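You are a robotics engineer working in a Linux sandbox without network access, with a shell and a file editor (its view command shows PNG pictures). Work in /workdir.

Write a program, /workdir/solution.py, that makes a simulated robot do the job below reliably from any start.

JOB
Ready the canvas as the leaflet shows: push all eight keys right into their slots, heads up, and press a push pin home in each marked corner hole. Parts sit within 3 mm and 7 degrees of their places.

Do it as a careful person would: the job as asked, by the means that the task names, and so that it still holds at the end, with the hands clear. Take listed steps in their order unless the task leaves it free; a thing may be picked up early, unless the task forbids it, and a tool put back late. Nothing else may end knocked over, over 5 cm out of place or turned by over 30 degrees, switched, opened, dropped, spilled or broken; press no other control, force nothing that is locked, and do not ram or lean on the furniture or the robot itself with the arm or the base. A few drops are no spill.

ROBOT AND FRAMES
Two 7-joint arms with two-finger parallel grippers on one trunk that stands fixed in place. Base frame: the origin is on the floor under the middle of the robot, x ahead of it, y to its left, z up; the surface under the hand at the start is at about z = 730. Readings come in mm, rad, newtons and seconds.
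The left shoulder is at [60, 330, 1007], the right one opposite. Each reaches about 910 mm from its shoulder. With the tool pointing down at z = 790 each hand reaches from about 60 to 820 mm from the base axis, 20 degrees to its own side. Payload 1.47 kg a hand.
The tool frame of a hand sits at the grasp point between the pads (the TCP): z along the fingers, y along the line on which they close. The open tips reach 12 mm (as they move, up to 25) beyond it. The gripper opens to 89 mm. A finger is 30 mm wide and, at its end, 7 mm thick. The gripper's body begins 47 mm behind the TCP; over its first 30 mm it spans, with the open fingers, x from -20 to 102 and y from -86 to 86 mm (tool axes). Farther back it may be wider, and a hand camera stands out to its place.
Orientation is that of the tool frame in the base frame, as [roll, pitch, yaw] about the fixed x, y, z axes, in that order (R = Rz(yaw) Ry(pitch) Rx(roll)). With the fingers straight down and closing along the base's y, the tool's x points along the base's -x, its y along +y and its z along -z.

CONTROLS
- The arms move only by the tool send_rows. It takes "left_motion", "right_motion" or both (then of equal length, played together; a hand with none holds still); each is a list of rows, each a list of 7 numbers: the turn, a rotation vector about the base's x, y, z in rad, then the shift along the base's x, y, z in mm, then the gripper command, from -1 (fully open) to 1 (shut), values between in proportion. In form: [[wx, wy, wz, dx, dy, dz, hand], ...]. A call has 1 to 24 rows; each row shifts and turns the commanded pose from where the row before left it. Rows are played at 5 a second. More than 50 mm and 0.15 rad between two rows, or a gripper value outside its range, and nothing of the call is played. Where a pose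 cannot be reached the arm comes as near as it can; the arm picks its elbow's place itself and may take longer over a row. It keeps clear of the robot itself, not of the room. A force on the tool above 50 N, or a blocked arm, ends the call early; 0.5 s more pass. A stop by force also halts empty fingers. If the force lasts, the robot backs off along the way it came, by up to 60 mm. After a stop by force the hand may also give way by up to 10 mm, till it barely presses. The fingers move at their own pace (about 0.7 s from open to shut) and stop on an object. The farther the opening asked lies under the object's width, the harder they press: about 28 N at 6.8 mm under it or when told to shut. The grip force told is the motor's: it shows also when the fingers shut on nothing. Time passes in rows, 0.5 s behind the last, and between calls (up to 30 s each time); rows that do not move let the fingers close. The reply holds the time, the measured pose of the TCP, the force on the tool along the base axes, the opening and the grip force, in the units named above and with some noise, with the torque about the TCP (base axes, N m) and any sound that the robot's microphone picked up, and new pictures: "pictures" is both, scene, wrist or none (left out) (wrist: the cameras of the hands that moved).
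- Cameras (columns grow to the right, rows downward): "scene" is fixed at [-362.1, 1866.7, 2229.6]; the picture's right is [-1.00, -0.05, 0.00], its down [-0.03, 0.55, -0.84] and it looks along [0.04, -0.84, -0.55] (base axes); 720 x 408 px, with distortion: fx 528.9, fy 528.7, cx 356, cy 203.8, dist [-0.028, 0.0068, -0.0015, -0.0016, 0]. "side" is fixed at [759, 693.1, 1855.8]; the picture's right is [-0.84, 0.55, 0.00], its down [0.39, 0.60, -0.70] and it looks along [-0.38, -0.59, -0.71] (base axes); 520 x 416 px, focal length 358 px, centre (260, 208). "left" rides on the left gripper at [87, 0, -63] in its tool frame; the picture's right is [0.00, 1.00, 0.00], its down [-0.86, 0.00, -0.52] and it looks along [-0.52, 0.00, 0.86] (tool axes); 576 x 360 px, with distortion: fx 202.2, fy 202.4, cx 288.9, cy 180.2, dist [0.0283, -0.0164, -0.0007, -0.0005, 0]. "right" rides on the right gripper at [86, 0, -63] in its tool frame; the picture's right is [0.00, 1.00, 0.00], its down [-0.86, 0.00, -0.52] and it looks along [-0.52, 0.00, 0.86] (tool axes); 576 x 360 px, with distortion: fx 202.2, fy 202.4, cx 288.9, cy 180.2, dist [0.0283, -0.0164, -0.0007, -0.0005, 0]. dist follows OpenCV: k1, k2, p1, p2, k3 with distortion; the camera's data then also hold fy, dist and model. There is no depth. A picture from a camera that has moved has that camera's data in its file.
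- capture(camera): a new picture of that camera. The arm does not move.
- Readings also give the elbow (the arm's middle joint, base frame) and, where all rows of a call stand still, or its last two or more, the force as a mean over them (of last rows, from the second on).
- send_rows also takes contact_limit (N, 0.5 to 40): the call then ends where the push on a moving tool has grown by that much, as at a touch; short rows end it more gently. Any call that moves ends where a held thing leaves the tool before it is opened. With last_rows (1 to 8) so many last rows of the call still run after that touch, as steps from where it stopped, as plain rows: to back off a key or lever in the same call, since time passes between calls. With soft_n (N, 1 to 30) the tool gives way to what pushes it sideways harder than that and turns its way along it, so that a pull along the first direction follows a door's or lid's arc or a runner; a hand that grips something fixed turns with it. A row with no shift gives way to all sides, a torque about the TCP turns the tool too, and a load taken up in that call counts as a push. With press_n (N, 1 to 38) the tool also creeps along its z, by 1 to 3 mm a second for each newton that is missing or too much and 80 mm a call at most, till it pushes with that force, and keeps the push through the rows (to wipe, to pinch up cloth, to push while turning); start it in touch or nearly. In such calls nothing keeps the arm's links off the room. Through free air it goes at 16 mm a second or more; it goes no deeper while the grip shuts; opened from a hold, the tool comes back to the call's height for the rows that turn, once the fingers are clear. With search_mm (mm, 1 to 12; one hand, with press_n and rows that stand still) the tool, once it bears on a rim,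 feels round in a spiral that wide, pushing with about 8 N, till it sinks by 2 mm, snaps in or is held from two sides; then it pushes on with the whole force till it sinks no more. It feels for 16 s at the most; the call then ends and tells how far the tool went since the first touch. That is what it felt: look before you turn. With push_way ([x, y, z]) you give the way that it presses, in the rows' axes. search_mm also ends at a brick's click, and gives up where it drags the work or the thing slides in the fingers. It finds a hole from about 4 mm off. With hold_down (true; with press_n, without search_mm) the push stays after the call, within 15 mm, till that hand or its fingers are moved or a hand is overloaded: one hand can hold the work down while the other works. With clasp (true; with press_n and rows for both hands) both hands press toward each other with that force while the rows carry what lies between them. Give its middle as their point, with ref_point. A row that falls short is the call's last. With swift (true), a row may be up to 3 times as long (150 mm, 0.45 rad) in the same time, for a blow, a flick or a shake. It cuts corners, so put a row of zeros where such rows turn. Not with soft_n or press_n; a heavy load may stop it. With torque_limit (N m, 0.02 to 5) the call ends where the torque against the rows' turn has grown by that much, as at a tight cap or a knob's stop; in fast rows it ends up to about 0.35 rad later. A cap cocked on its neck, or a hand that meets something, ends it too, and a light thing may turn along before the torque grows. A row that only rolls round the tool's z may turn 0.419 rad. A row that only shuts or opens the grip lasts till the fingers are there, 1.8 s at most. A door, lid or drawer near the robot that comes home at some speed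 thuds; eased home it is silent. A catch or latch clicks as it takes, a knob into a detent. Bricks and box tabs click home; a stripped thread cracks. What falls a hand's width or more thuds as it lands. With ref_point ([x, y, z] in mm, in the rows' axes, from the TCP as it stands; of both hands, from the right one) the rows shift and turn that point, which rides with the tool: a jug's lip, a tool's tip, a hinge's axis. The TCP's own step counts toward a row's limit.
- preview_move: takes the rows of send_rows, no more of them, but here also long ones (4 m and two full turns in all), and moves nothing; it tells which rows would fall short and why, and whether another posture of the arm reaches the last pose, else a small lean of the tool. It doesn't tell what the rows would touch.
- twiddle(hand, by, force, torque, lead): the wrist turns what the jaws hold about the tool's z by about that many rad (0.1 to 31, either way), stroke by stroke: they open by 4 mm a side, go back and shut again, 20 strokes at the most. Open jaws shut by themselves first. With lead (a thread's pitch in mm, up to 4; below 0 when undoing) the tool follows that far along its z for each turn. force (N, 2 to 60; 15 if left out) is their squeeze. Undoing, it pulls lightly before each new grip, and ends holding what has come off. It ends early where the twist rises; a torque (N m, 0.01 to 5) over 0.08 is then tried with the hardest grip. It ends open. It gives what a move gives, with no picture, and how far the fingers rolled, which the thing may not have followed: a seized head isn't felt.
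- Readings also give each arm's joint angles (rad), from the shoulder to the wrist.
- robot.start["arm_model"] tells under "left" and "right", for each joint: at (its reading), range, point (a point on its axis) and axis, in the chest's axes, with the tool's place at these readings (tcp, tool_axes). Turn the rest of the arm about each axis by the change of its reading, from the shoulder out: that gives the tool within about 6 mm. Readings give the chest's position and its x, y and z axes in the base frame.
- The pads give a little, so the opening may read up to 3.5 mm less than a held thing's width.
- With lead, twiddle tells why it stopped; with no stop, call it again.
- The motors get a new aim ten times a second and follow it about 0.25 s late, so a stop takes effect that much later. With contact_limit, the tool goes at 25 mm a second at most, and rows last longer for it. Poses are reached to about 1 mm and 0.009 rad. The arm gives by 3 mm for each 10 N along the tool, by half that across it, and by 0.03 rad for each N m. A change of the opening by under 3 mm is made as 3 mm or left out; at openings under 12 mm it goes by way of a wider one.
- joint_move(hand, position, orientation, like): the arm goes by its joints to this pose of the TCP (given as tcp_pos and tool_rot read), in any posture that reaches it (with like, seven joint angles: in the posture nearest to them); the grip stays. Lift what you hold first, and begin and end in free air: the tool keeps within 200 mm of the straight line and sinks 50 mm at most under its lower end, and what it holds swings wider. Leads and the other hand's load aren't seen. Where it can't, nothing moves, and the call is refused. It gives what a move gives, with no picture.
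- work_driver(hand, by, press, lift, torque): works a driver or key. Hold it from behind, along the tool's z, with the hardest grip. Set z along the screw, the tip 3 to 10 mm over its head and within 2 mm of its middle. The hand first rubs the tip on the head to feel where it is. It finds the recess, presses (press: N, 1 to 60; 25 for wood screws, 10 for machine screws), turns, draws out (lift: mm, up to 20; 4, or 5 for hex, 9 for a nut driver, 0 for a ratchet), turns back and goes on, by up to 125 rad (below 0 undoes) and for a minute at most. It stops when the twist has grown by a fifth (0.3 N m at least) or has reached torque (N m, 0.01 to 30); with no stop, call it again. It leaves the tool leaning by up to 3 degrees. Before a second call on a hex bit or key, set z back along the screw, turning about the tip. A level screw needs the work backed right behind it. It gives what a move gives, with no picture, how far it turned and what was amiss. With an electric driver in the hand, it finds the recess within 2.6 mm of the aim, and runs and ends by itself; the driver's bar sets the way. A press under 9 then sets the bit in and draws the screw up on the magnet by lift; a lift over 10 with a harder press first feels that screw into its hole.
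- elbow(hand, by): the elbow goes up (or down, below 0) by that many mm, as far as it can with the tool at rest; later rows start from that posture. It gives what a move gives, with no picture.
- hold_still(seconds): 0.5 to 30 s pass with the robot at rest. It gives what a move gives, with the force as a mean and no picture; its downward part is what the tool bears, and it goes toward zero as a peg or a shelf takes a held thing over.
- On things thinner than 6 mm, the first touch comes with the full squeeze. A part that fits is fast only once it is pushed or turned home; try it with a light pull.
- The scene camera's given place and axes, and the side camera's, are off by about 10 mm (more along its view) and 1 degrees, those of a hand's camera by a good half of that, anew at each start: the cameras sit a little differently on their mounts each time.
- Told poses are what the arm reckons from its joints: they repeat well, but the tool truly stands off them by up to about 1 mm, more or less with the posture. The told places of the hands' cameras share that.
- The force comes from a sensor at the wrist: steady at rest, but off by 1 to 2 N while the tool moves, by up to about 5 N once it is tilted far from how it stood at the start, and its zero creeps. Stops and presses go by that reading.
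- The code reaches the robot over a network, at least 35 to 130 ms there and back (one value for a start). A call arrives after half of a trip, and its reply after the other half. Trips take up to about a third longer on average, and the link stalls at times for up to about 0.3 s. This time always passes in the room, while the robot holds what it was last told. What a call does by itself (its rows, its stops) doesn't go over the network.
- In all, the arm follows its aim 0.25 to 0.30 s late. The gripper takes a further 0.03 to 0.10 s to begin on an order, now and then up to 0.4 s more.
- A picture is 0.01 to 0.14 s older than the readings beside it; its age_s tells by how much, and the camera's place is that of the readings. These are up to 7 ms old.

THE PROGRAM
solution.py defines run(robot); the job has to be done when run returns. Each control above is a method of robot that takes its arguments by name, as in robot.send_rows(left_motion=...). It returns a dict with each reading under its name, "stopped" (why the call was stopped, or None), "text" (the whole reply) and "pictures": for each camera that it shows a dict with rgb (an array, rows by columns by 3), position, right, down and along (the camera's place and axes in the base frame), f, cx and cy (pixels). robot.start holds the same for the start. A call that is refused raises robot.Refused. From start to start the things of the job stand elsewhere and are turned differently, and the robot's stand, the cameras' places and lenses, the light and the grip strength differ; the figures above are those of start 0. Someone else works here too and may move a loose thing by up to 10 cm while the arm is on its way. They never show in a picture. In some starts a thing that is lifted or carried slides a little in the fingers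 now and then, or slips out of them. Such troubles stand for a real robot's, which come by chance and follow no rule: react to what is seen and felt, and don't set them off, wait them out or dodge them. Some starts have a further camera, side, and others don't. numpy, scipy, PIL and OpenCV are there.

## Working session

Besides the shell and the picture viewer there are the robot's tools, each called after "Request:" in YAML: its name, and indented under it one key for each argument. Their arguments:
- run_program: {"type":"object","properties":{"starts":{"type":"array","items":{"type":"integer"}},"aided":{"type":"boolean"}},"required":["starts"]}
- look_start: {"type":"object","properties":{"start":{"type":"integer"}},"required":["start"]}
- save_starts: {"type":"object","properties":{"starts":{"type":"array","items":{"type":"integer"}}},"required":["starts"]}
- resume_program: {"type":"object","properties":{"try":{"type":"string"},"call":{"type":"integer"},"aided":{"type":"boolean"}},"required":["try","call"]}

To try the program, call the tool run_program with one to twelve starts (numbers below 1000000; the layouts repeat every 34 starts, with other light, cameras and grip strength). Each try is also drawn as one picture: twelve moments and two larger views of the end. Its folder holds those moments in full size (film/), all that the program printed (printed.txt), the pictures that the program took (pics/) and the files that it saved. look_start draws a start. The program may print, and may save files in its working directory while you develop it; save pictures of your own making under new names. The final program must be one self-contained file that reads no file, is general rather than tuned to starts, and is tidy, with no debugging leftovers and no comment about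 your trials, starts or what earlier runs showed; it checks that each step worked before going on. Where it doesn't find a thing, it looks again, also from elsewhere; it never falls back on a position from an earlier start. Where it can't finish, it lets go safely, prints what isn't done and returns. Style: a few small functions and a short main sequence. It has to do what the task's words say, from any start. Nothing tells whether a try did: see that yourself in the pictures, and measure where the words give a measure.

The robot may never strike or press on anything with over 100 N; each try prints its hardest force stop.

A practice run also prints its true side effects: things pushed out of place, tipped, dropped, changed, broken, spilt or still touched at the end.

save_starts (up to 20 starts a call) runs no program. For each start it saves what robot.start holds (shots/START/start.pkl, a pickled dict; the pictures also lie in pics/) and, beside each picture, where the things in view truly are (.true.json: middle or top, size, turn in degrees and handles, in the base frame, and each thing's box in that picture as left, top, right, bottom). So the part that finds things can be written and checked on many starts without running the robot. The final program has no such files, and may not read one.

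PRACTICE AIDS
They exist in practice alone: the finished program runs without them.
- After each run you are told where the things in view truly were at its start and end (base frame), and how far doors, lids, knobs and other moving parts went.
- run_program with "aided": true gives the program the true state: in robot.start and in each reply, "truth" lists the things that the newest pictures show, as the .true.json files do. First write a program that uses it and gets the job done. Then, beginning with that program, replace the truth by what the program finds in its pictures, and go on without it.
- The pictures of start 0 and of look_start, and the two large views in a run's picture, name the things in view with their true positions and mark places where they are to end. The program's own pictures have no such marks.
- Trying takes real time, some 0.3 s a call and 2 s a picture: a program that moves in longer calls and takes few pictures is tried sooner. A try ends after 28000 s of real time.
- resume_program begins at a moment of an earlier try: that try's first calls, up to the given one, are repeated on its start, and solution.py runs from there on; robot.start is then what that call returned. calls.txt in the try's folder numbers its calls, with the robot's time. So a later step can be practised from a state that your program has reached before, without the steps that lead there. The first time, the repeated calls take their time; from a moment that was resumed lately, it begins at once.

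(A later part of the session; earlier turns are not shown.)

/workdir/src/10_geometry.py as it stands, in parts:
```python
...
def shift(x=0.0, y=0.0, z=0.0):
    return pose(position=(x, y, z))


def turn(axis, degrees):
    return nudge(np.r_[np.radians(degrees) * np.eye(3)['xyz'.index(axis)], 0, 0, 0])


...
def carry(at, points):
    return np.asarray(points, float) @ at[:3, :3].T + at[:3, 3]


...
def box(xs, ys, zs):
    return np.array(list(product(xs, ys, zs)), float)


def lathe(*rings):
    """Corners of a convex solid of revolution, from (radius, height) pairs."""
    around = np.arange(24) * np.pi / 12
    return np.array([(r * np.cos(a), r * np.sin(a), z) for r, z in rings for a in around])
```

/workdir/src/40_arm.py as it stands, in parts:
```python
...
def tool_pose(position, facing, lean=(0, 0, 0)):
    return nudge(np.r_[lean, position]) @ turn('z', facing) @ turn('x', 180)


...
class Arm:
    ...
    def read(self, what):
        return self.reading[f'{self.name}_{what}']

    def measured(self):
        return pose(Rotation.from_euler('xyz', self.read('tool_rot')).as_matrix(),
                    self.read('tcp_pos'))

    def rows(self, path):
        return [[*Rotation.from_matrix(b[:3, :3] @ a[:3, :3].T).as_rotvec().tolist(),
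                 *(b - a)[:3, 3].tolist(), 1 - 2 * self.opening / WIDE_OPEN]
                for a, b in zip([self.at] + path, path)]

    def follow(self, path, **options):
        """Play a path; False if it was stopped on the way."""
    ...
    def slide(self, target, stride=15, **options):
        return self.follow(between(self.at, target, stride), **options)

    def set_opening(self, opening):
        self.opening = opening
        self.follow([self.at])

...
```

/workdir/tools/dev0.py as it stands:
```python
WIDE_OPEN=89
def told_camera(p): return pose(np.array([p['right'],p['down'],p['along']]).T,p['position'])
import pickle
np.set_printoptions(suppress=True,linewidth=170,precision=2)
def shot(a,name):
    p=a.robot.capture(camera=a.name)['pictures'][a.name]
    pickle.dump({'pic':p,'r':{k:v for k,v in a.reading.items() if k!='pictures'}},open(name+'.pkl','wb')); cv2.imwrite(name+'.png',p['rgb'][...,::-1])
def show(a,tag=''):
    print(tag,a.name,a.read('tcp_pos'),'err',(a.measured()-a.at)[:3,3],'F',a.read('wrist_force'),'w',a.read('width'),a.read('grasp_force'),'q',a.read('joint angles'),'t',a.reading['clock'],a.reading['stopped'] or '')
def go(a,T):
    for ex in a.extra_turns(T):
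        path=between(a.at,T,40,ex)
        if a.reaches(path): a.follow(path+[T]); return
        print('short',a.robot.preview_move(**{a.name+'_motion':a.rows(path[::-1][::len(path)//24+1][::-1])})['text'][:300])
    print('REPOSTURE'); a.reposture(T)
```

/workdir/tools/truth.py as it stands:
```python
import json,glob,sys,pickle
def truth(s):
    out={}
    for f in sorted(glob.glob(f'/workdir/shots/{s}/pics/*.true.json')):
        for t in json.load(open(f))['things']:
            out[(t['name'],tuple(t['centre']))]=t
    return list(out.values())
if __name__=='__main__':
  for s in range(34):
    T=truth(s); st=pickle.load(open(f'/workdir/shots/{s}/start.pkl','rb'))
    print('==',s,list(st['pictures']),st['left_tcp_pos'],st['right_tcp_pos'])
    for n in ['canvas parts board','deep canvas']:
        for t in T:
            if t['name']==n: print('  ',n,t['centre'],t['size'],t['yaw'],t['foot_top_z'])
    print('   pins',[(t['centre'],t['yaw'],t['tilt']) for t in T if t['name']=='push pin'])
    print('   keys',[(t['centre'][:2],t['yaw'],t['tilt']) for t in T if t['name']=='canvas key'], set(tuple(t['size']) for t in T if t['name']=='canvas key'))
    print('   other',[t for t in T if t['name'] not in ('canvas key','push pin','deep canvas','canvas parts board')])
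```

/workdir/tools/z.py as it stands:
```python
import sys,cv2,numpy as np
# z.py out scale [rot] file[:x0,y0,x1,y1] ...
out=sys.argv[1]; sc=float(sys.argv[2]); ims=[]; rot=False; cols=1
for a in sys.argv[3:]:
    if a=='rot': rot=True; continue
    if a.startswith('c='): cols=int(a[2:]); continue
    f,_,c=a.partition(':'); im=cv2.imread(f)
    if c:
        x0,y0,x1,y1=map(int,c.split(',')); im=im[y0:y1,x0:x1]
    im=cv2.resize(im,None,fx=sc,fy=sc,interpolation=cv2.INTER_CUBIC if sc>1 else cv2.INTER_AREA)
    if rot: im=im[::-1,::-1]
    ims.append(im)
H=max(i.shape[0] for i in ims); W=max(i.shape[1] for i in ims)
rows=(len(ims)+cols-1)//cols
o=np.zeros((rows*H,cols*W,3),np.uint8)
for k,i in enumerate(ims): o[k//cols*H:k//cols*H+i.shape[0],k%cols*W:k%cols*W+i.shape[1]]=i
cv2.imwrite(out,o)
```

View /workdir/view/a.png

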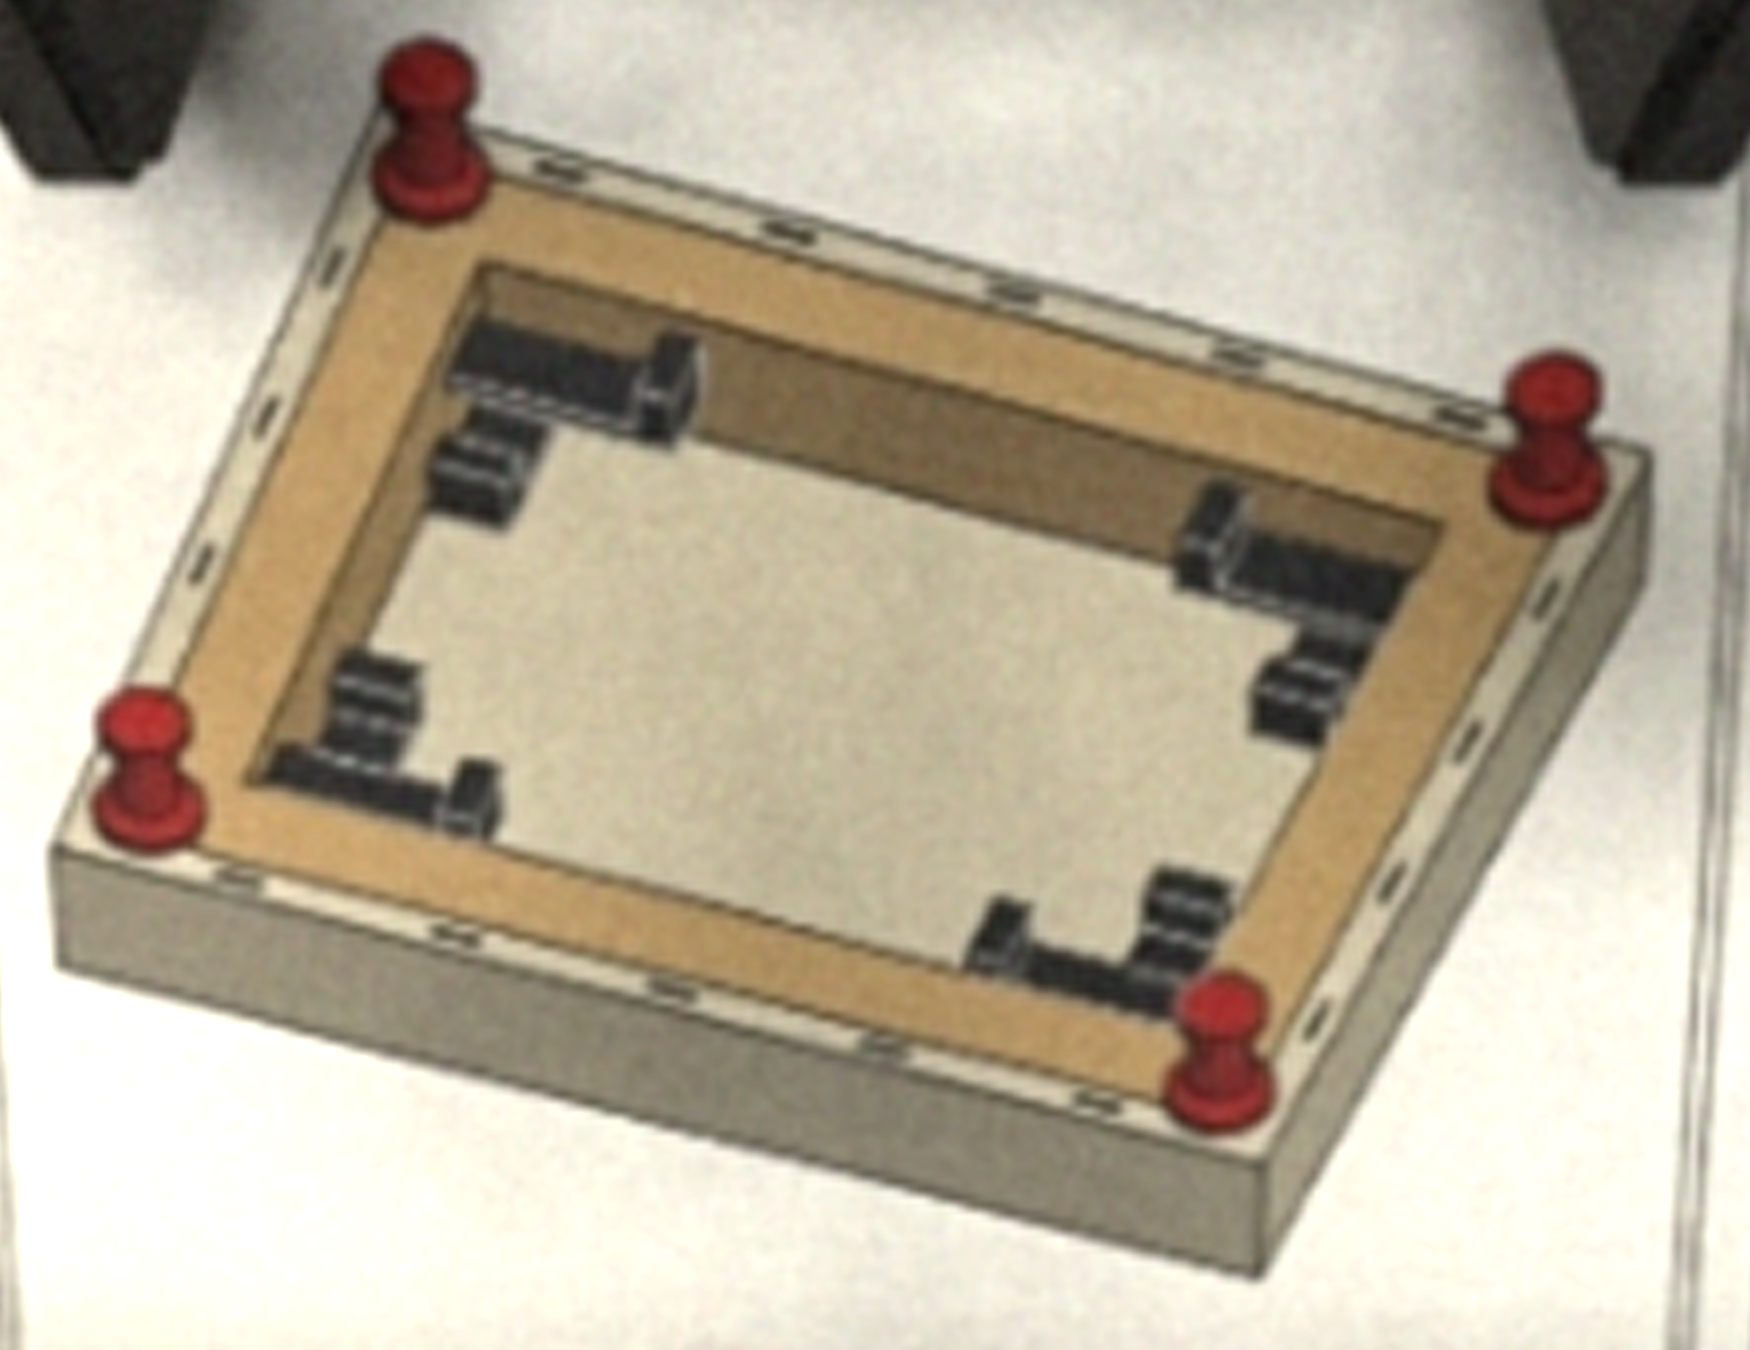

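```bash
cd /workdir; cat > tools/leaf.py <<'E'
exec(open('/workdir/src/10_geometry.py').read())
np.set_printoptions(suppress=True,precision=2)
W=np.array([[-127,-101.5,0],[127,101.5,0],[127,-101.5,0],[-97,71.5,0],[97,71.5,0],[-97,-71.5,0],[-127,-101.5,-36],[127,-101.5,-36],[127,101.5,-36]])
I=np.array([(52,848),(1649,452),(1265,1162),(480,263),(1447,523),(246,782),(60,966),(1261,1278),(1645,580)],float)
def proj(z,P):
    M=np.r_[z,1].reshape(3,4); q=np.c_[P,np.ones(len(P))]@M.T; return q[:,:2]/q[:,2:]
A=np.linalg.lstsq(np.c_[W,np.ones(len(W))],I,rcond=None)[0].T
z=least_squares(lambda z:np.r_[(proj(z,W)-I).ravel()],np.r_[A.ravel(),0,0,0],x_scale='jac').x
print('res',(proj(z,W)-I).ravel())
H=np.array([[-112,86.5],[112,86.5],[-112,-86.5],[112,-86.5]])
pin=np.vstack([lathe((11,0),(11,2.2)),lathe((8.9,25.7),(8.9,28.1))])
for h,t,b in zip(H,(37,350,685,969),(226,531,855,1135)):
    for g in (0,2,4):
        q=proj(z,pin+[*h,g]); print(g,round(q[:,1].min()-t,1),round(q[:,1].max()-b,1),q[:,0].min().round(),q[:,0].max().round(),end=' | ')
    print()
E
python3 tools/leaf.py
```

```text
res [ 0.7  -0.29  2.07  0.74 -0.26  0.53  0.53 -0.28 -2.33 -0.16 -0.75 -0.53
 -0.25  1.05  0.73 -0.77 -0.45 -0.29]
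0 8.1 3.6 371.0 489.0 | 2 0.6 -3.7 371.0 489.0 | 4 -6.9 -11.0 371.0 489.0 | 
0 2.6 -0.5 1490.0 1606.0 | 2 -4.6 -7.6 1490.0 1606.0 | 4 -11.8 -14.6 1490.0 1606.0 | 
0 1.3 0.1 92.0 205.0 | 2 -5.5 -6.6 92.0 204.0 | 4 -12.4 -13.3 91.0 204.0 | 
0 1.3 -1.8 1166.0 1277.0 | 2 -5.3 -8.3 1166.0 1277.0 | 4 -11.9 -14.8 1166.0 1277.0 | 
```

```bash
cd /workdir; cat > tools/exp1.py <<'E'
def pins(a): 
    r=a.robot.send_rows(**{a.name+'_motion':a.rows([a.at])},pictures='wrist'); print('   ',[(t['centre'],t['tilt'],t['foot_top_z']) for t in r['truth'] if t['name']=='push pin' and t['centre'][2]>770], [t['centre'] for t in r['truth'] if t['name']=='deep canvas'])
def sh(a,tag): print(tag,a.read('tcp_pos'),'cmd',a.at[:3,3],'F',a.read('wrist_force'),a.read('torque'),'w',a.read('width'),a.reading['stopped'] or '', [l for l in a.reading['text'].split('\n') if not l.startswith(('left','right','clock','chest','truth'))])
def run(robot):
    robot.start.setdefault('arm_model',pickle.load(open('/workdir/shots/7/start.pkl','rb'))['arm_model'])
    r=robot.hold_still(seconds=.5); robot.start.update({k:v for k,v in r.items() if k!='pictures'}); robot.start['pictures']=robot.capture(camera='right')['pictures']
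    a=Arm(robot,'right'); C=np.array([480,-30,777.])
    H=tool_pose(C+[-86.5,-112,28-12+25],180-45)
    a.opening=0; a.slide(shift(z=22)@H); a.slide(shift(z=17)@H); sh(a,'over')
    for n in (10,18,26,34):
        a.follow([a.at]*10,press_n=n,soft_n=1); sh(a,f'press{n}'); a.at=a.measured()
    a.slide(shift(z=40)@H); pins(a)
    a.opening=32; P=np.array([325,0,764.]); T=tool_pose(P+[0,0,20-12+25],180-45)
    a.slide(shift(z=50)@H); go(a,shift(z=70)@T); a.slide(shift(z=20)@T); a.at=a.measured(); a.slide(T); a.set_opening(0); sh(a,'grip'); G=a.measured()[:3,3]-P
    a.slide(shift(z=70)@T)
    H=tool_pose(C+[-86.5,112,8]+G,180-45)
    go(a,shift(z=32)@H); a.slide(shift(z=15)@H); a.at=a.measured(); a.slide(shift(z=13)@H); sh(a,'hover'); print('home',H[:3,3]); F0=np.array(a.read('wrist_force'))
    for k in range(22):
        F=a.read('wrist_force')-F0
        a.slide(shift(*F[:2]*.6,-1.5)@a.at); sh(a,f'push dz {a.measured()[2,3]-H[2,3]:.1f}')
        if a.read('wrist_force')[2]>24 or a.measured()[2,3]-H[2,3]<-3: break
    pins(a)
    a.slide(a.measured()); a.set_opening(30); a.slide(shift(z=40)@H); pins(a)
    a.set_opening(0); a.slide(shift(z=17)@H)
    for k in range(14):
        F=a.read('wrist_force')-F0
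        a.slide(shift(*F[:2]*.6,-2.5)@a.at); sh(a,f'press dz {a.measured()[2,3]-777-24.5-28:.1f}')
        if a.read('wrist_force')[2]>40: break
    a.slide(shift(z=60)@H); pins(a)
E
cat src/10_geometry.py src/40_arm.py tools/dev0.py tools/exp1.py > solution.py
```

```text
(no output)
```

Request:
resume_program:
  try: "007_start7"
  call: 68
  aided: true

```text
start 7: the program ran to its end; ended at 129 s after 55 calls; force stops 0; side effects: none; picture: runs/009_start7/film.png
truly, at the start (base frame, mm): canvas key middle [351.0, 183.0, 748.0], turned -94.0 degrees; canvas key middle [351.0, -243.0, 748.0], turned 93.0 degrees; canvas key middle [404.0, 183.0, 748.0], turned -85.0 degrees; canvas key middle [404.0, -243.0, 748.0], turned 88.0 degrees; canvas key middle [461.0, 183.0, 748.0], turned -94.0 degrees; canvas key middle [461.0, -243.0, 748.0], turned 93.0 degrees; canvas key middle [514.0, 183.0, 748.0], turned -85.0 degrees; canvas key middle [514.0, -243.0, 748.0], turned 88.0 degrees; push pin middle [293.0, 83.0, 751.0], turned -149.0 degrees; push pin middle [325.0, 0.0, 764.0], turned -90.0 degrees; push pin middle [325.0, -60.0, 764.0], turned -90.0 degrees; push pin middle [273.0, -128.0, 743.0], turned 132.0 degrees; deep canvas middle [480.0, -30.0, 759.0], turned -90.0 degrees; canvas parts board middle [450.0, -30.0, 743.0], turned -90.0 degrees; canvas leaflet middle [755.0, -161.0, 863.0], turned -97.0 degrees
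truly, at the end (base frame, mm): canvas key middle [351.0, 183.0, 748.0], turned -94.0 degrees; canvas key middle [351.0, -243.0, 748.0], turned 93.0 degrees; canvas key middle [404.0, 183.0, 748.0], turned -85.0 degrees; canvas key middle [404.0, -243.0, 748.0], turned 88.0 degrees; canvas key middle [461.0, 183.0, 748.0], turned -94.0 degrees; canvas key middle [461.0, -243.0, 748.0], turned 93.0 degrees; canvas key middle [514.0, 183.0, 748.0], turned -85.0 degrees; canvas key middle [514.0, -243.0, 748.0], turned 88.0 degrees; push pin middle [293.0, 83.0, 751.0], turned -149.0 degrees; push pin middle [325.0, 0.0, 764.0], turned -91.0 degrees; push pin middle [393.0, -142.0, 785.0], turned -105.0 degrees; push pin middle [272.0, -127.0, 743.0], turned 130.0 degrees; deep canvas middle [480.0, -30.0, 759.0], turned -90.0 degrees; canvas parts board middle [450.0, -30.0, 743.0], turned -90.0 degrees; canvas leaflet middle [755.0, -161.0, 863.0], turned -97.0 degrees
819.2] cmd [390.78  79.92 818.7 ] F [0.3, 0.0, -0.1] [0.0, 0.05, 0.0] w 0.0  []
push dz 4.0 [390.9, 80.1, 817.2] cmd [390.78  80.1  817.2 ] F [0.3, 0.1, -0.2] [-0.01, 0.05, 0.0] w 0.0  []
push dz 2.9 [390.8, 79.9, 816.1] cmd [390.78  80.34 815.7 ] F [0.4, -0.1, -0.1] [0.02, 0.06, -0.01] w 0.0  []
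push dz 1.4 [391.2, 80.0, 814.6] cmd [390.84  80.46 814.2 ] F [0.4, -0.1, -0.1] [0.02, 0.06, -0.01] w 0.0  []
push dz -0.3 [391.1, 80.1, 812.9] cmd [390.9   80.58 812.7 ] F [0.3, -0.2, -0.2] [0.03, 0.05, 0.0] w 0.0  []
push dz -1.3 [391.3, 80.4, 811.9] cmd [390.9   80.64 811.2 ] F [0.1, -0.3, -0.1] [0.04, 0.02, 0.0] w 0.0  []
push dz -3.4 [391.1, 80.0, 809.8] cmd [390.78  80.64 809.7 ] F [0.3, 0.0, -0.2] [0.0, 0.04, 0.0] w 0.0  []
    [([393.0, -142.0, 785.0], 1, [765.0, 805.0])] [[480.0, -30.0, 759.0]]
    [([393.0, -142.0, 785.0], 1, [765.0, 805.0])] [[480.0, -30.0, 759.0]]
press dz -1.8 [391.0, 79.9, 827.7] cmd [390.84  79.98 827.7 ] F [0.1, -0.1, -0.1] [0.01, 0.03, 0.0] w 0.0  []
press dz -3.8 [390.8, 80.1, 825.7] cmd [390.72  80.1  825.2 ] F [0.2, 0.0, 0.0] [0.0, 0.05, 0.0] w 0.0  []
press dz -6.2 [390.9, 79.8, 823.3] cmd [390.66  80.28 822.7 ] F [0.4, 0.1, 0.1] [-0.01, 0.06, 0.0] w 0.0  []
press dz -9.1 [390.9, 80.2, 820.4] cmd [390.72  80.52 820.2 ] F [0.1, -0.1, 0.2] [0.01, 0.02, 0.01] w 0.0  []
press dz -11.1 [390.8, 80.4, 818.4] cmd [390.6   80.64 817.7 ] F [0.2, 0.3, 0.1] [-0.03, 0.04, 0.0] w 0.0  []
press dz -14.2 [390.3, 81.3, 815.3] cmd [390.54  81.   815.2 ] F [0.3, 0.0, -0.1] [-0.01, 0.05, 0.0] w 0.0  []
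press dz -16.4 [390.1, 81.1, 813.1] cmd [390.54  81.18 812.7 ] F [0.6, -0.3, -0.3] [0.05, 0.09, 0.0] w 0.0  []
press dz -18.5 [390.1, 81.0, 811.0] cmd [390.72  81.18 810.2 ] F [0.2, -0.3, 0.0] [0.05, 0.04, 0.0] w 0.0  []
press dz -21.0 [390.4, 81.4, 808.5] cmd [390.66  81.18 807.7 ] F [0.4, -0.2, 0.0] [0.04, 0.07, 0.0] w 0.0  []
press dz -24.3 [390.5, 81.3, 805.2] cmd [390.72  81.24 805.2 ] F [0.4, -0.1, 0.2] [0.03, 0.06, 0.0] w 0.0  []
press dz -26.4 [390.4, 81.4, 803.1] cmd [390.78  81.36 802.7 ] F [0.3, -0.2, -0.1] [0.02, 0.05, 0.0] w 0.0  []
press dz -28.0 [390.5, 81.2, 801.5] cmd [390.78  81.42 800.2 ] F [-0.1, -0.4, 0.8] [0.0, 0.04, -0.01] w 0.0  []
press dz -28.1 [390.5, 81.3, 801.4] cmd [390.54  81.36 797.7 ] F [-1.8, -2.5, 6.0] [-0.08, 0.08, 0.0] w 0.0  []
press dz -28.1 [390.4, 81.2, 801.4] cmd [389.28  80.04 795.2 ] F [-1.1, -2.2, 10.1] [-0.05, 0.1, 0.0] w 0.0  []
    [([393.0, -142.0, 785.0], 1, [765.0, 805.0])] [[480.0, -30.0, 759.0]]
```

```bash
cd /workdir; head -28 runs/009_start7/printed.txt
```

```text
over [393.2, -142.6, 834.8] cmd [ 393.5 -142.   835. ] F [0.2, -0.2, -0.5] [0.03, 0.04, 0.0] w 0.0  []
press10 [393.6, -142.3, 833.2] cmd [ 393.5 -142.   835. ] F [-0.2, -1.3, 10.8] [0.01, 0.11, 0.0] w 0.0  []
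press18 [393.0, -143.5, 829.0] cmd [ 393.6 -142.3  833.2] F [-1.2, -0.6, 17.8] [-0.04, 0.05, 0.0] w 0.0  ['heard: snap']
press26 [392.6, -143.8, 828.8] cmd [ 393.  -143.5  829. ] F [-0.1, -0.6, 26.1] [-0.01, 0.02, 0.0] w 0.0  []
press34 [392.2, -144.2, 828.9] cmd [ 392.6 -143.8  828.8] F [0.2, 1.1, 32.6] [0.04, 0.05, 0.01] w 0.0  []
    [([393.0, -142.0, 785.0], 1, [765.0, 805.0])] [[480.0, -30.0, 759.0]]
grip [322.4, -2.2, 792.2] cmd [325.   0. 797.] F [1.8, 2.1, 5.9] [0.04, -0.04, 0.0] w 33.1  []
hover [391.2, 80.3, 826.8] cmd [390.9  79.8 826.2] F [0.3, -0.3, 0.0] [0.04, 0.05, 0.0] w 0.0  []
home [390.9  79.8 813.2]
push dz 11.4 [391.2, 80.1, 824.6] cmd [390.9  79.8 824.7] F [0.2, -0.3, 0.1] [0.04, 0.04, 0.0] w 0.0  []
push dz 10.4 [391.1, 80.1, 823.6] cmd [390.84  79.8  823.2 ] F [0.3, -0.2, 0.1] [0.03, 0.05, -0.01] w 0.0  []
push dz 9.3 [391.1, 80.3, 822.5] cmd [390.84  79.86 821.7 ] F [0.3, -0.4, 0.2] [0.06, 0.05, 0.0] w 0.0  []
push dz 7.3 [391.1, 80.0, 820.5] cmd [390.84  79.8  820.2 ] F [0.2, -0.1, -0.2] [0.01, 0.03, 0.0] w 0.0  []
push dz 6.0 [391.0, 80.1, 819.2] cmd [390.78  79.92 818.7 ] F [0.3, 0.0, -0.1] [0.0, 0.05, 0.0] w 0.0  []
push dz 4.0 [390.9, 80.1, 817.2] cmd [390.78  80.1  817.2 ] F [0.3, 0.1, -0.2] [-0.01, 0.05, 0.0] w 0.0  []
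push dz 2.9 [390.8, 79.9, 816.1] cmd [390.78  80.34 815.7 ] F [0.4, -0.1, -0.1] [0.02, 0.06, -0.01] w 0.0  []
push dz 1.4 [391.2, 80.0, 814.6] cmd [390.84  80.46 814.2 ] F [0.4, -0.1, -0.1] [0.02, 0.06, -0.01] w 0.0  []
push dz -0.3 [391.1, 80.1, 812.9] cmd [390.9   80.58 812.7 ] F [0.3, -0.2, -0.2] [0.03, 0.05, 0.0] w 0.0  []
push dz -1.3 [391.3, 80.4, 811.9] cmd [390.9   80.64 811.2 ] F [0.1, -0.3, -0.1] [0.04, 0.02, 0.0] w 0.0  []
push dz -3.4 [391.1, 80.0, 809.8] cmd [390.78  80.64 809.7 ] F [0.3, 0.0, -0.2] [0.0, 0.04, 0.0] w 0.0  []
    [([393.0, -142.0, 785.0], 1, [765.0, 805.0])] [[480.0, -30.0, 759.0]]
    [([393.0, -142.0, 785.0], 1, [765.0, 805.0])] [[480.0, -30.0, 759.0]]
press dz -1.8 [391.0, 79.9, 827.7] cmd [390.84  79.98 827.7 ] F [0.1, -0.1, -0.1] [0.01, 0.03, 0.0] w 0.0  []
press dz -3.8 [390.8, 80.1, 825.7] cmd [390.72  80.1  825.2 ] F [0.2, 0.0, 0.0] [0.0, 0.05, 0.0] w 0.0  []
press dz -6.2 [390.9, 79.8, 823.3] cmd [390.66  80.28 822.7 ] F [0.4, 0.1, 0.1] [-0.01, 0.06, 0.0] w 0.0  []
press dz -9.1 [390.9, 80.2, 820.4] cmd [390.72  80.52 820.2 ] F [0.1, -0.1, 0.2] [0.01, 0.02, 0.01] w 0.0  []
press dz -11.1 [390.8, 80.4, 818.4] cmd [390.6   80.64 817.7 ] F [0.2, 0.3, 0.1] [-0.03, 0.04, 0.0] w 0.0  []
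press dz -14.2 [390.3, 81.3, 815.3] cmd [390.54  81.   815.2 ] F [0.3, 0.0, -0.1] [-0.01, 0.05, 0.0] w 0.0  []
```

```bash
cd /workdir; cat >> tools/leaf.py <<'E'
im=cv2.imread('view/a.png')
key=[box([-4,4],[-8,8],[0,14.2])]
for sx in (1,-1):
  for sy in (1,-1):
    for T in (shift(sx*(97-42),sy*58.5,-11.9-2.1)@turn('z',0 if sx>0 else 180), shift(sx*84,sy*(71.5-42),-18.75-2.1)@turn('z',90*sy)):
        q=proj(z,carry(T,key[0])); cv2.polylines(im,[cv2.convexHull(q.round().astype(int))],True,(0,255,0),1)
        q=proj(z,carry(T,box([-4,4],[-8,8],[14.2]))); cv2.polylines(im,[cv2.convexHull(q.round().astype(int))],True,(0,255,255),1)
cv2.imwrite('view/b.png',im[250:1100,200:1500])
E
python3 tools/leaf.py >/dev/null
```

```text
(no output)
```

View /workdir/view/b.png

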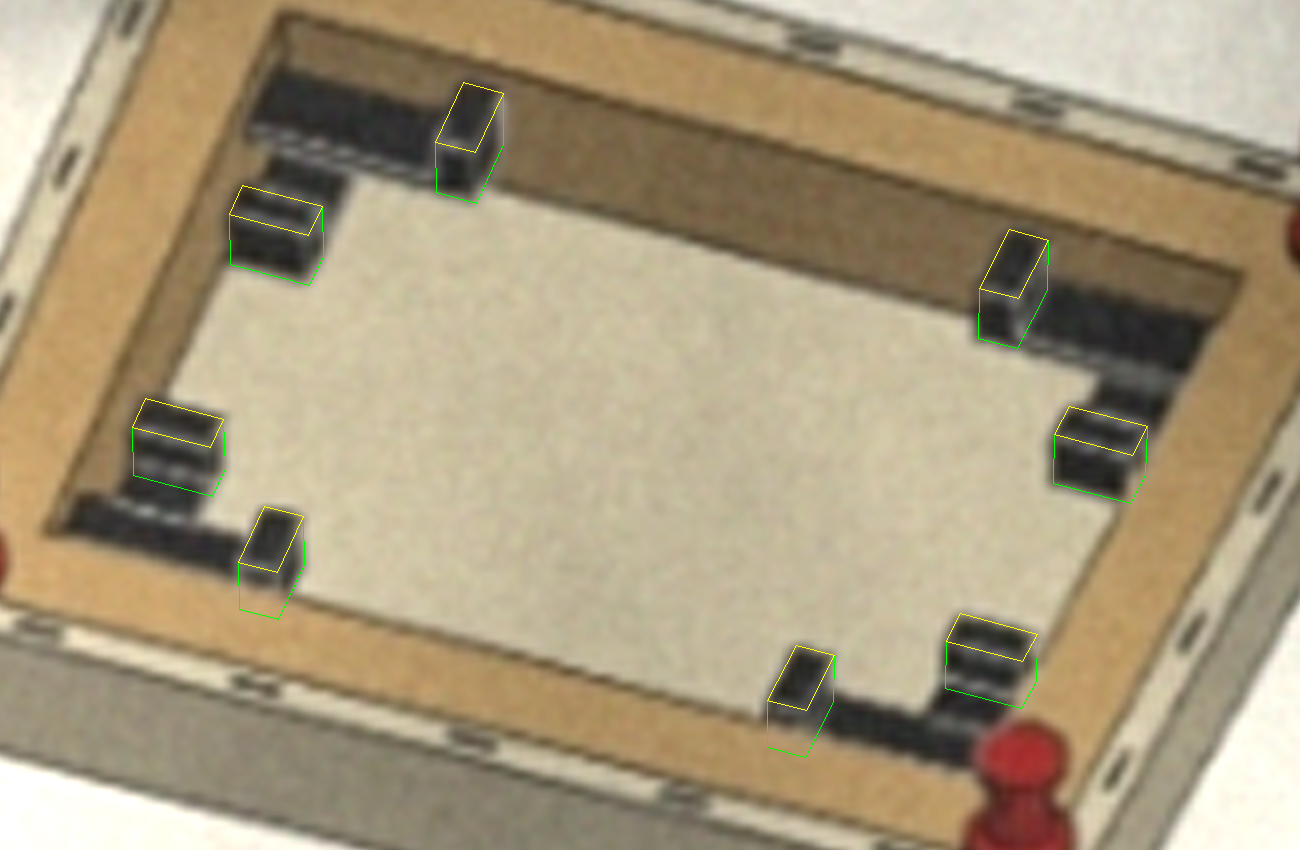

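```bash
cd /workdir; ls -l --time-style=full-iso runs/009_start7 runs/008_start7 | awk '{print $7,$9}' | head -30; python3 - <<'E'
import pickle,sys,numpy as np
sys.path.insert(0,'tools')
from truth import truth
np.set_printoptions(suppress=True,precision=2,linewidth=160)
st=pickle.load(open('shots/0/start.pkl','rb')); m=st['arm_model']['right']
for k,v in m.items(): print(k,np.array(v).tolist())
for s in range(34):
    st=pickle.load(open(f'shots/{s}/start.pkl','rb')); T=truth(s); C=np.array([t['centre'] for t in T if t['name']=='deep canvas'][0])
    print(s,C[:2],st['left_tcp_pos'],st['right_tcp_pos'],[(t['name'],(t['centre']-C)[:2].tolist(),t['yaw']) for t in T if t['name'] not in('canvas key','push pin','deep canvas','canvas parts board') and np.linalg.norm((t['centre']-C)[:2])<600])
E
```

```text
 
 
00:00:00.000000000 calls.txt
22:31:06.388306758 film
00:00:00.000000000 film.png
22:30:41.842896548 leaf0.pkl
22:30:41.852305862 leaf0.png
22:30:44.437203143 leaf1.pkl
22:30:44.440305956 leaf1.png
22:30:44.428630104 pics
22:30:33.888305571 printed.txt
22:27:10.002154225 solution.py
 
 
 
00:00:00.000000000 calls.txt
22:35:20.992316064 film
00:00:00.000000000 film.png
22:35:09.927055319 pics
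22:35:09.932315660 printed.txt
22:33:39.168535539 solution.py
at [0.81053, -0.1487, -0.29496, 1.92876, -0.04363, 1.35577, -2.61311]
range [[-3.05433, 3.05433], [-2.02458, 2.05949], [-3.05433, 3.05433], [-0.05236, 3.15905], [-3.05433, 3.05433], [-1.65806, 3.10669], [-3.05433, 3.05433]]
point [[60.0, -330.0, 0.0], [60.0, -330.0, 0.0], [30.1, -361.5, 289.8], [75.4, -336.0, 297.2], [380.4, -162.0, 299.7], [380.4, -162.0, 299.7], [446.0, -123.7, 202.6]]
axis [[0.0, 0.0, 1.0], [-0.7247, 0.6891, 0.0], [-0.1021, -0.1074, 0.989], [-0.4952, 0.8677, 0.0431], [0.8438, 0.4922, -0.2137], [-0.5038, 0.8638, 0.0005], [-0.0005, 0.0003, -1.0]]
slides [False, False, False, False, False, False, False]
tcp [445.9, -123.7, 52.8]
tool_axes [[-1.0, 0.0005, 0.0005], [0.0005, 1.0, 0.0003], [-0.0005, 0.0003, -1.0]]
0 [630.  20.] [445.0, 261.9, 1055.5] [445.9, -123.8, 1060.0] []
1 [580. 120.] [348.5, 304.8, 1099.0] [459.8, -51.1, 1021.2] []
2 [630. -30.] [408.2, 217.9, 1035.7] [437.4, -152.0, 1045.4] []
3 [630. -80.] [441.8, 137.7, 1053.6] [603.4, -244.7, 992.2] [('canvas leaflet', [298.0, 26.0], -88.0)]
4 [580. -30.] [468.5, 222.2, 1026.8] [436.6, -155.1, 991.4] []
5 [580.  20.] [457.9, 274.8, 1028.2] [441.4, -139.9, 1012.0] []
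6 [530.  70.] [379.1, 265.2, 1092.1] [380.9, -91.6, 1065.5] []
7 [480. -30.] [433.7, 252.6, 996.5] [416.5, -201.9, 1077.8] [('canvas leaflet', [275.0, -131.0], -97.0)]
8 [630. 120.] [447.7, 415.8, 1035.0] [462.3, -21.0, 1004.0] []
9 [680. -80.] [378.4, 98.5, 1087.9] [402.1, -229.8, 1042.6] []
10 [580. 120.] [351.0, 300.4, 1099.2] [548.0, -43.1, 1027.4] [('canvas leaflet', [318.0, -97.0], -85.0)]
11 [580.  70.] [399.4, 234.5, 1098.5] [481.6, -99.1, 1097.6] []
12 [630. 120.] [484.3, 365.2, 1069.6] [387.3, -58.4, 1061.4] []
13 [480. 120.] [421.0, 374.4, 1012.3] [462.6, -7.0, 992.1] [('canvas leaflet', [272.0, -45.0], -87.0)]
14 [630.  70.] [441.8, 350.1, 1032.3] [454.2, -91.0, 997.4] []
15 [680.  20.] [415.8, 203.4, 1033.7] [440.6, -142.9, 1046.0] []
16 [530. -30.] [421.9, 189.3, 1072.7] [434.4, -158.6, 1029.0] [('canvas leaflet', [289.0, -109.0], -81.0)]
17 [530. 120.] [408.2, 339.9, 1026.9] [458.6, -61.8, 1028.9] [('canvas leaflet', [278.0, -82.0], -92.0)]
18 [680. -30.] [400.7, 232.4, 1034.2] [445.8, -125.9, 1050.5] []
19 [530.  20.] [374.3, 272.4, 1098.3] [451.7, -102.0, 988.8] []
20 [480.  20.] [366.8, 283.8, 1093.2] [446.0, -123.6, 1033.7] [('canvas leaflet', [283.0, -61.0], -85.0)]
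21 [580. 120.] [444.7, 368.4, 1004.2] [462.0, -21.5, 990.2] [('canvas leaflet', [268.0, 18.0], -92.0)]
22 [630.  20.] [397.8, 236.6, 1037.3] [445.4, -127.2, 1017.1] []
23 [530.  20.] [394.5, 241.8, 1055.2] [454.6, -87.8, 997.7] [('canvas leaflet', [313.0, -93.0], -93.0)]
24 [530.  20.] [389.4, 250.0, 1098.4] [381.2, -88.6, 1089.1] []
25 [630. -30.] [431.2, 167.9, 1055.4] [439.0, -145.6, 1051.1] []
26 [630.  20.] [419.6, 195.3, 1011.2] [382.6, -84.5, 1056.0] []
27 [530.  70.] [273.4, 668.8, 1096.6] [461.3, -35.9, 1021.1] [('canvas leaflet', [280.0, 7.0], -82.0)]
28 [680.  20.] [456.7, 277.1, 1032.7] [381.9, -88.3, 1082.6] []
29 [530.  70.] [424.5, 346.4, 1002.8] [462.1, -23.7, 1053.2] []
30 [480.  20.] [434.1, 311.1, 1025.0] [495.9, -92.3, 1056.1] [('canvas leaflet', [303.0, 98.0], -102.0)]
31 [680. -80.] [443.1, 132.9, 1027.2] [412.6, -209.4, 1093.9] []
32 [530.  70.] [275.3, 667.7, 1028.1] [380.7, -90.5, 1085.6] []
33 [530.  70.] [486.5, 385.7, 1031.3] [385.5, -70.5, 1052.2] []
```

```bash
cd /workdir; python3 tools/z.py view/a.png 4 c=2 runs/007_start7/film/04_48s.png:330,130,530,300 runs/007_start7/film/08_86s.png:400,20,600,190 shots/0/pics/000_side.png:130,60,330,230 shots/0/pics/000_scene.png:230,100,430,270; python3 -c "
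import cv2;print(cv2.imread('runs/007_start7/film/04_48s.png').shape)"
```

```text
(400, 640, 3)
```

View /workdir/view/a.png

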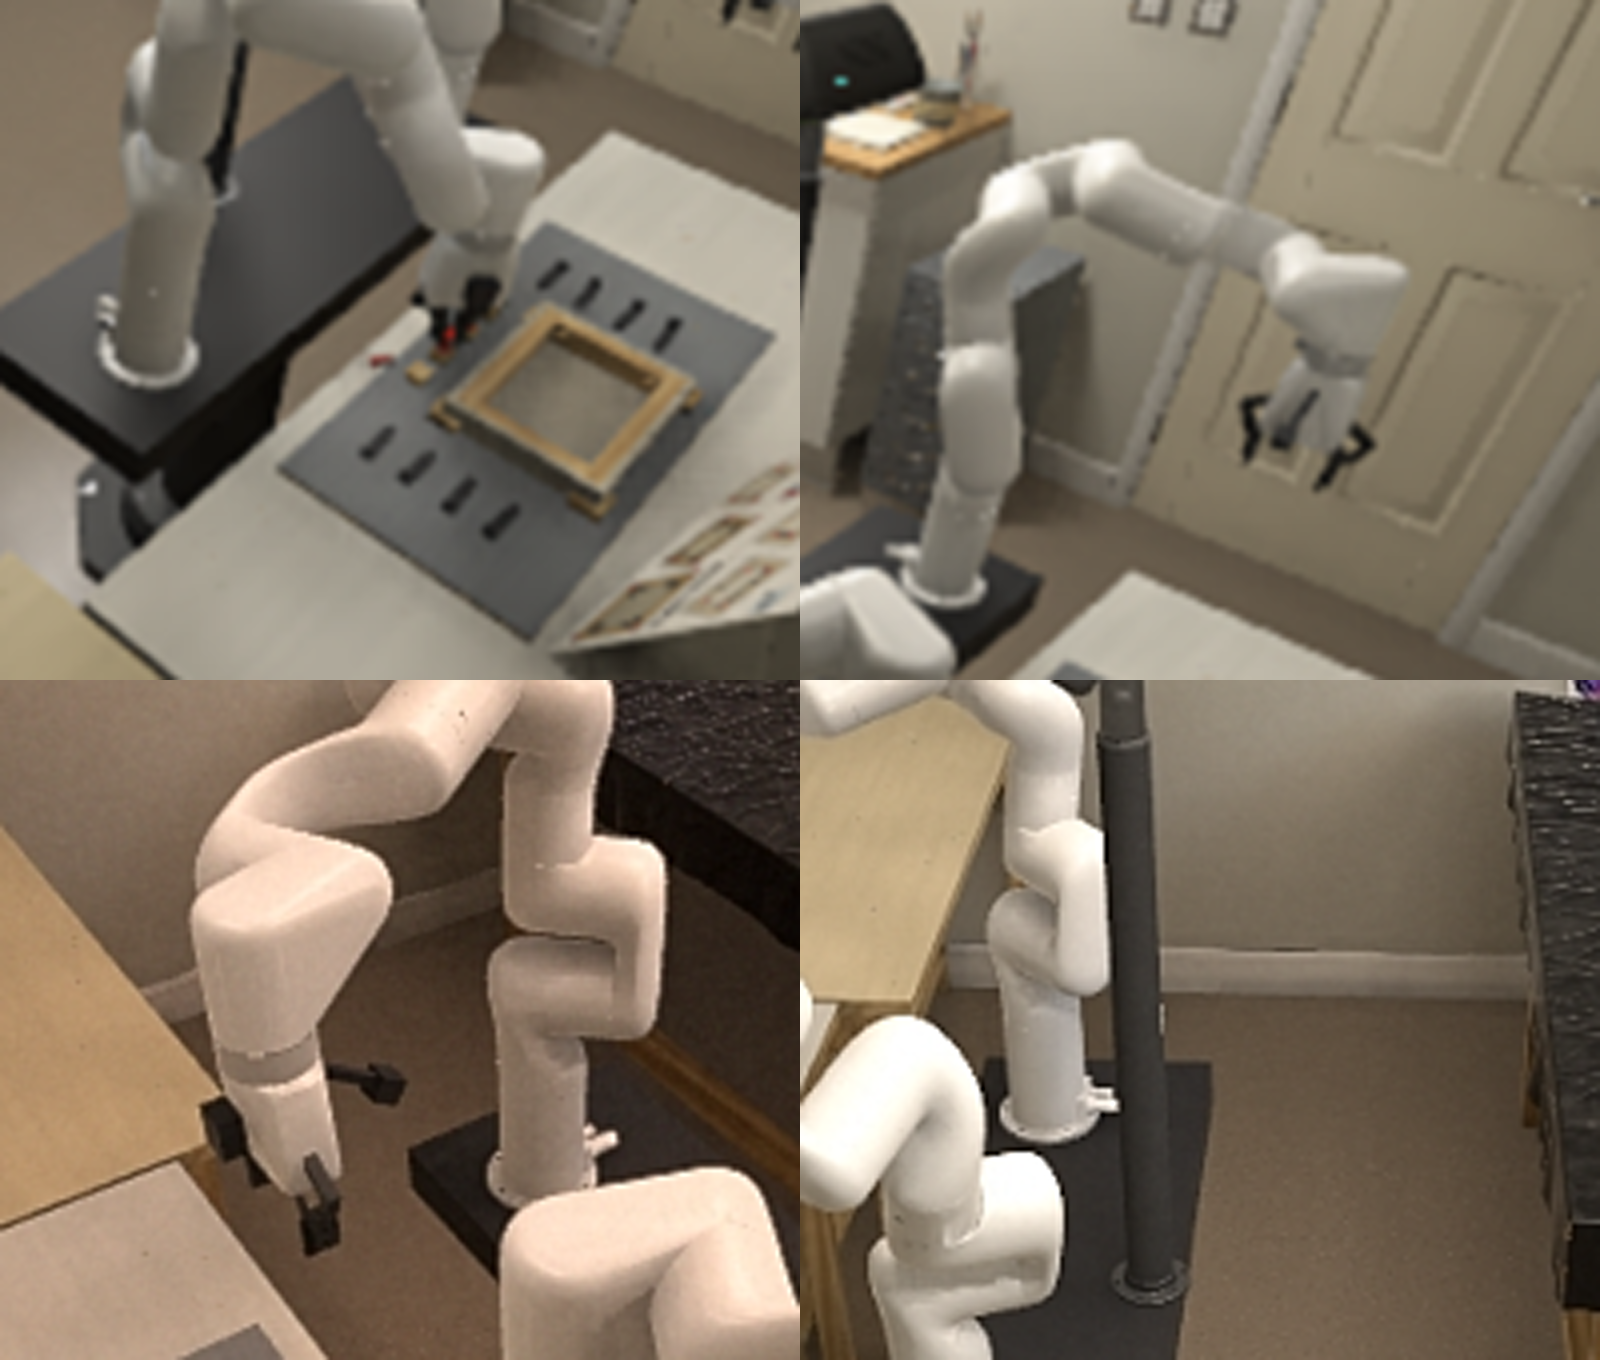

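```bash
cd /workdir; python3 - <<'E'
import sys,numpy as np
sys.path.insert(0,'tools')
from truth import truth
for s in range(34):
    T=truth(s); C=np.array([t['centre'] for t in T if t['name']=='deep canvas'][0])
    K=[((t['centre']-C)[:2].astype(int).tolist(),int(t['yaw']),t['tilt']) for t in T if t['name']=='canvas key' and (abs(abs(t['centre'][1]-C[1])-213)>3 or abs(abs(t['yaw'])-90)>8)]
    P=[((t['centre']-C)[:2].astype(int).tolist(),int(t['centre'][2]),t['tilt']) for t in T if t['name']=='push pin' and t['tilt']>0]
    print(s,C[:2].astype(int),'K',K,'P',P)
E
cat > tools/exp2.py <<'E'
def run(robot):
    L,R=Arm(robot,'left'),Arm(robot,'right')
    tr=robot.start['truth']; C=np.array([t['centre'] for t in tr if t['name']=='deep canvas'][0])+[0,0,18]
    pickle.dump(robot.start,open('start.pkl','wb'))
    park=lambda a: tool_pose([400,a.side*520,1020],a.side*-90)
    go(L,park(L))
    for a in (R,L):
        for k,(x,y,out) in enumerate(((-210,-20,1),(-100,130,1),(20,330,-1),(-90,150,-1))):
            T=tool_pose([0,0,0],-90*out*a.side); T[:3,3]=C+[x,a.side*y,185]-(T@a.mount)[:3,3]
            go(a,T); shot(a,f'{a.name[0]}{k}')
        if a is R: go(a,park(a))
    print(a.reading['clock'])
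E
cat src/10_geometry.py src/40_arm.py tools/dev0.py tools/exp2.py > solution.py
```

```text
0 [630  20] K [] P [([-177, 115], 751, 94), ([-207, 47], 743, 69), ([-222, -123], 740, 94)]
1 [580 120] K [] P [([-204, 86], 743, 69), ([-186, -90], 750, 108)]
2 [630 -30] K [([-160, -224], -175, 0)] P [([-134, 103], 752, 95), ([-205, -152], 743, 69)]
3 [630 -80] K [([-149, -216], 122, 0)] P [([-198, 77], 748, 121), ([-205, -133], 743, 68)]
4 [580 -30] K [([58, 207], 80, 0)] P [([-212, 102], 743, 68)]
5 [580  20] K [([-81, 233], 78, 0)] P [([-173, 199], 751, 94)]
6 [530  70] K [] P [([-141, 125], 751, 94), ([-196, -44], 748, 121), ([-197, -93], 748, 121)]
7 [480 -30] K [] P [([-187, 113], 751, 94), ([-207, -98], 743, 69)]
8 [630 120] K [([-134, 224], 1, 0)] P [([-225, 54], 740, 94), ([-199, -90], 748, 121)]
9 [680 -80] K [] P [([-183, 93], 751, 94), ([-186, 37], 750, 108), ([-219, -118], 740, 94)]
10 [580 120] K [([40, -226], -24, 0)] P [([-147, -120], 751, 94)]
11 [580  70] K [] P [([-171, 119], 751, 94), ([-185, -121], 751, 94)]
12 [630 120] K [([48, 197], -159, 0)] P [([-171, 116], 751, 94), ([-212, 57], 740, 94), ([-196, -126], 748, 121)]
13 [480 120] K [] P [([-223, 125], 740, 94), ([-212, -80], 750, 180)]
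14 [630  70] K [] P [([-224, 132], 740, 94), ([-189, -91], 751, 94)]
15 [680  20] K [] P [([-206, 127], 743, 69), ([-177, -118], 752, 95)]
16 [530 -30] K [] P [([-186, 86], 751, 94), ([-205, -43], 743, 69), ([-160, -150], 751, 94)]
17 [530 120] K [] P [([-165, 146], 751, 94), ([-153, -123], 751, 94)]
18 [680 -30] K [([-171, -216], 112, 0)] P [([-221, 112], 740, 94), ([-210, 43], 743, 68), ([-199, -39], 748, 121)]
19 [530  20] K [] P [([-174, 204], 751, 94), ([-197, -70], 748, 121)]
20 [480  20] K [([-71, 231], 98, 0), ([40, -216], 34, 0)] P [([-206, -168], 743, 68)]
21 [580 120] K [([-197, 216], -9, 20)] P [([-186, 93], 751, 94), ([-154, -145], 751, 94)]
22 [630  20] K [([-201, 219], -173, 0)] P [([-168, 137], 751, 94), ([-186, 35], 750, 108), ([-176, -65], 751, 94)]
23 [530  20] K [] P [([-197, 132], 748, 121), ([-185, -139], 751, 94)]
24 [530  20] K [] P [([-176, 133], 751, 94), ([-205, -152], 741, 97)]
25 [630 -30] K [([-166, 229], 150, 0)] P [([-181, 118], 751, 94), ([-173, -162], 751, 94)]
26 [630  20] K [([-152, -218], 149, 0)] P [([-142, 116], 751, 94), ([-146, -139], 751, 94)]
27 [530  70] K [([-215, 209], -83, 90)] P [([-216, 154], 740, 94), ([-169, -61], 751, 94)]
28 [680  20] K [] P [([-149, 120], 751, 94), ([-136, -103], 752, 95)]
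29 [530  70] K [([-140, -228], -58, 0)] P [([-158, 121], 751, 94), ([-179, -35], 755, 105), ([-191, -131], 751, 94)]
30 [480  20] K [([-166, 224], 35, 0), ([72, 187], -22, 0)] P [([-196, 132], 748, 121), ([-183, 45], 751, 94), ([-218, -38], 740, 94), ([-190, -138], 751, 94)]
31 [680 -80] K [] P [([-177, 170], 752, 95), ([-206, -87], 743, 67)]
32 [530  70] K [([-162, -217], 44, 0)] P [([-187, -125], 751, 94)]
33 [530  70] K [] P [([-181, 160], 751, 94), ([-187, -44], 751, 94)]
```

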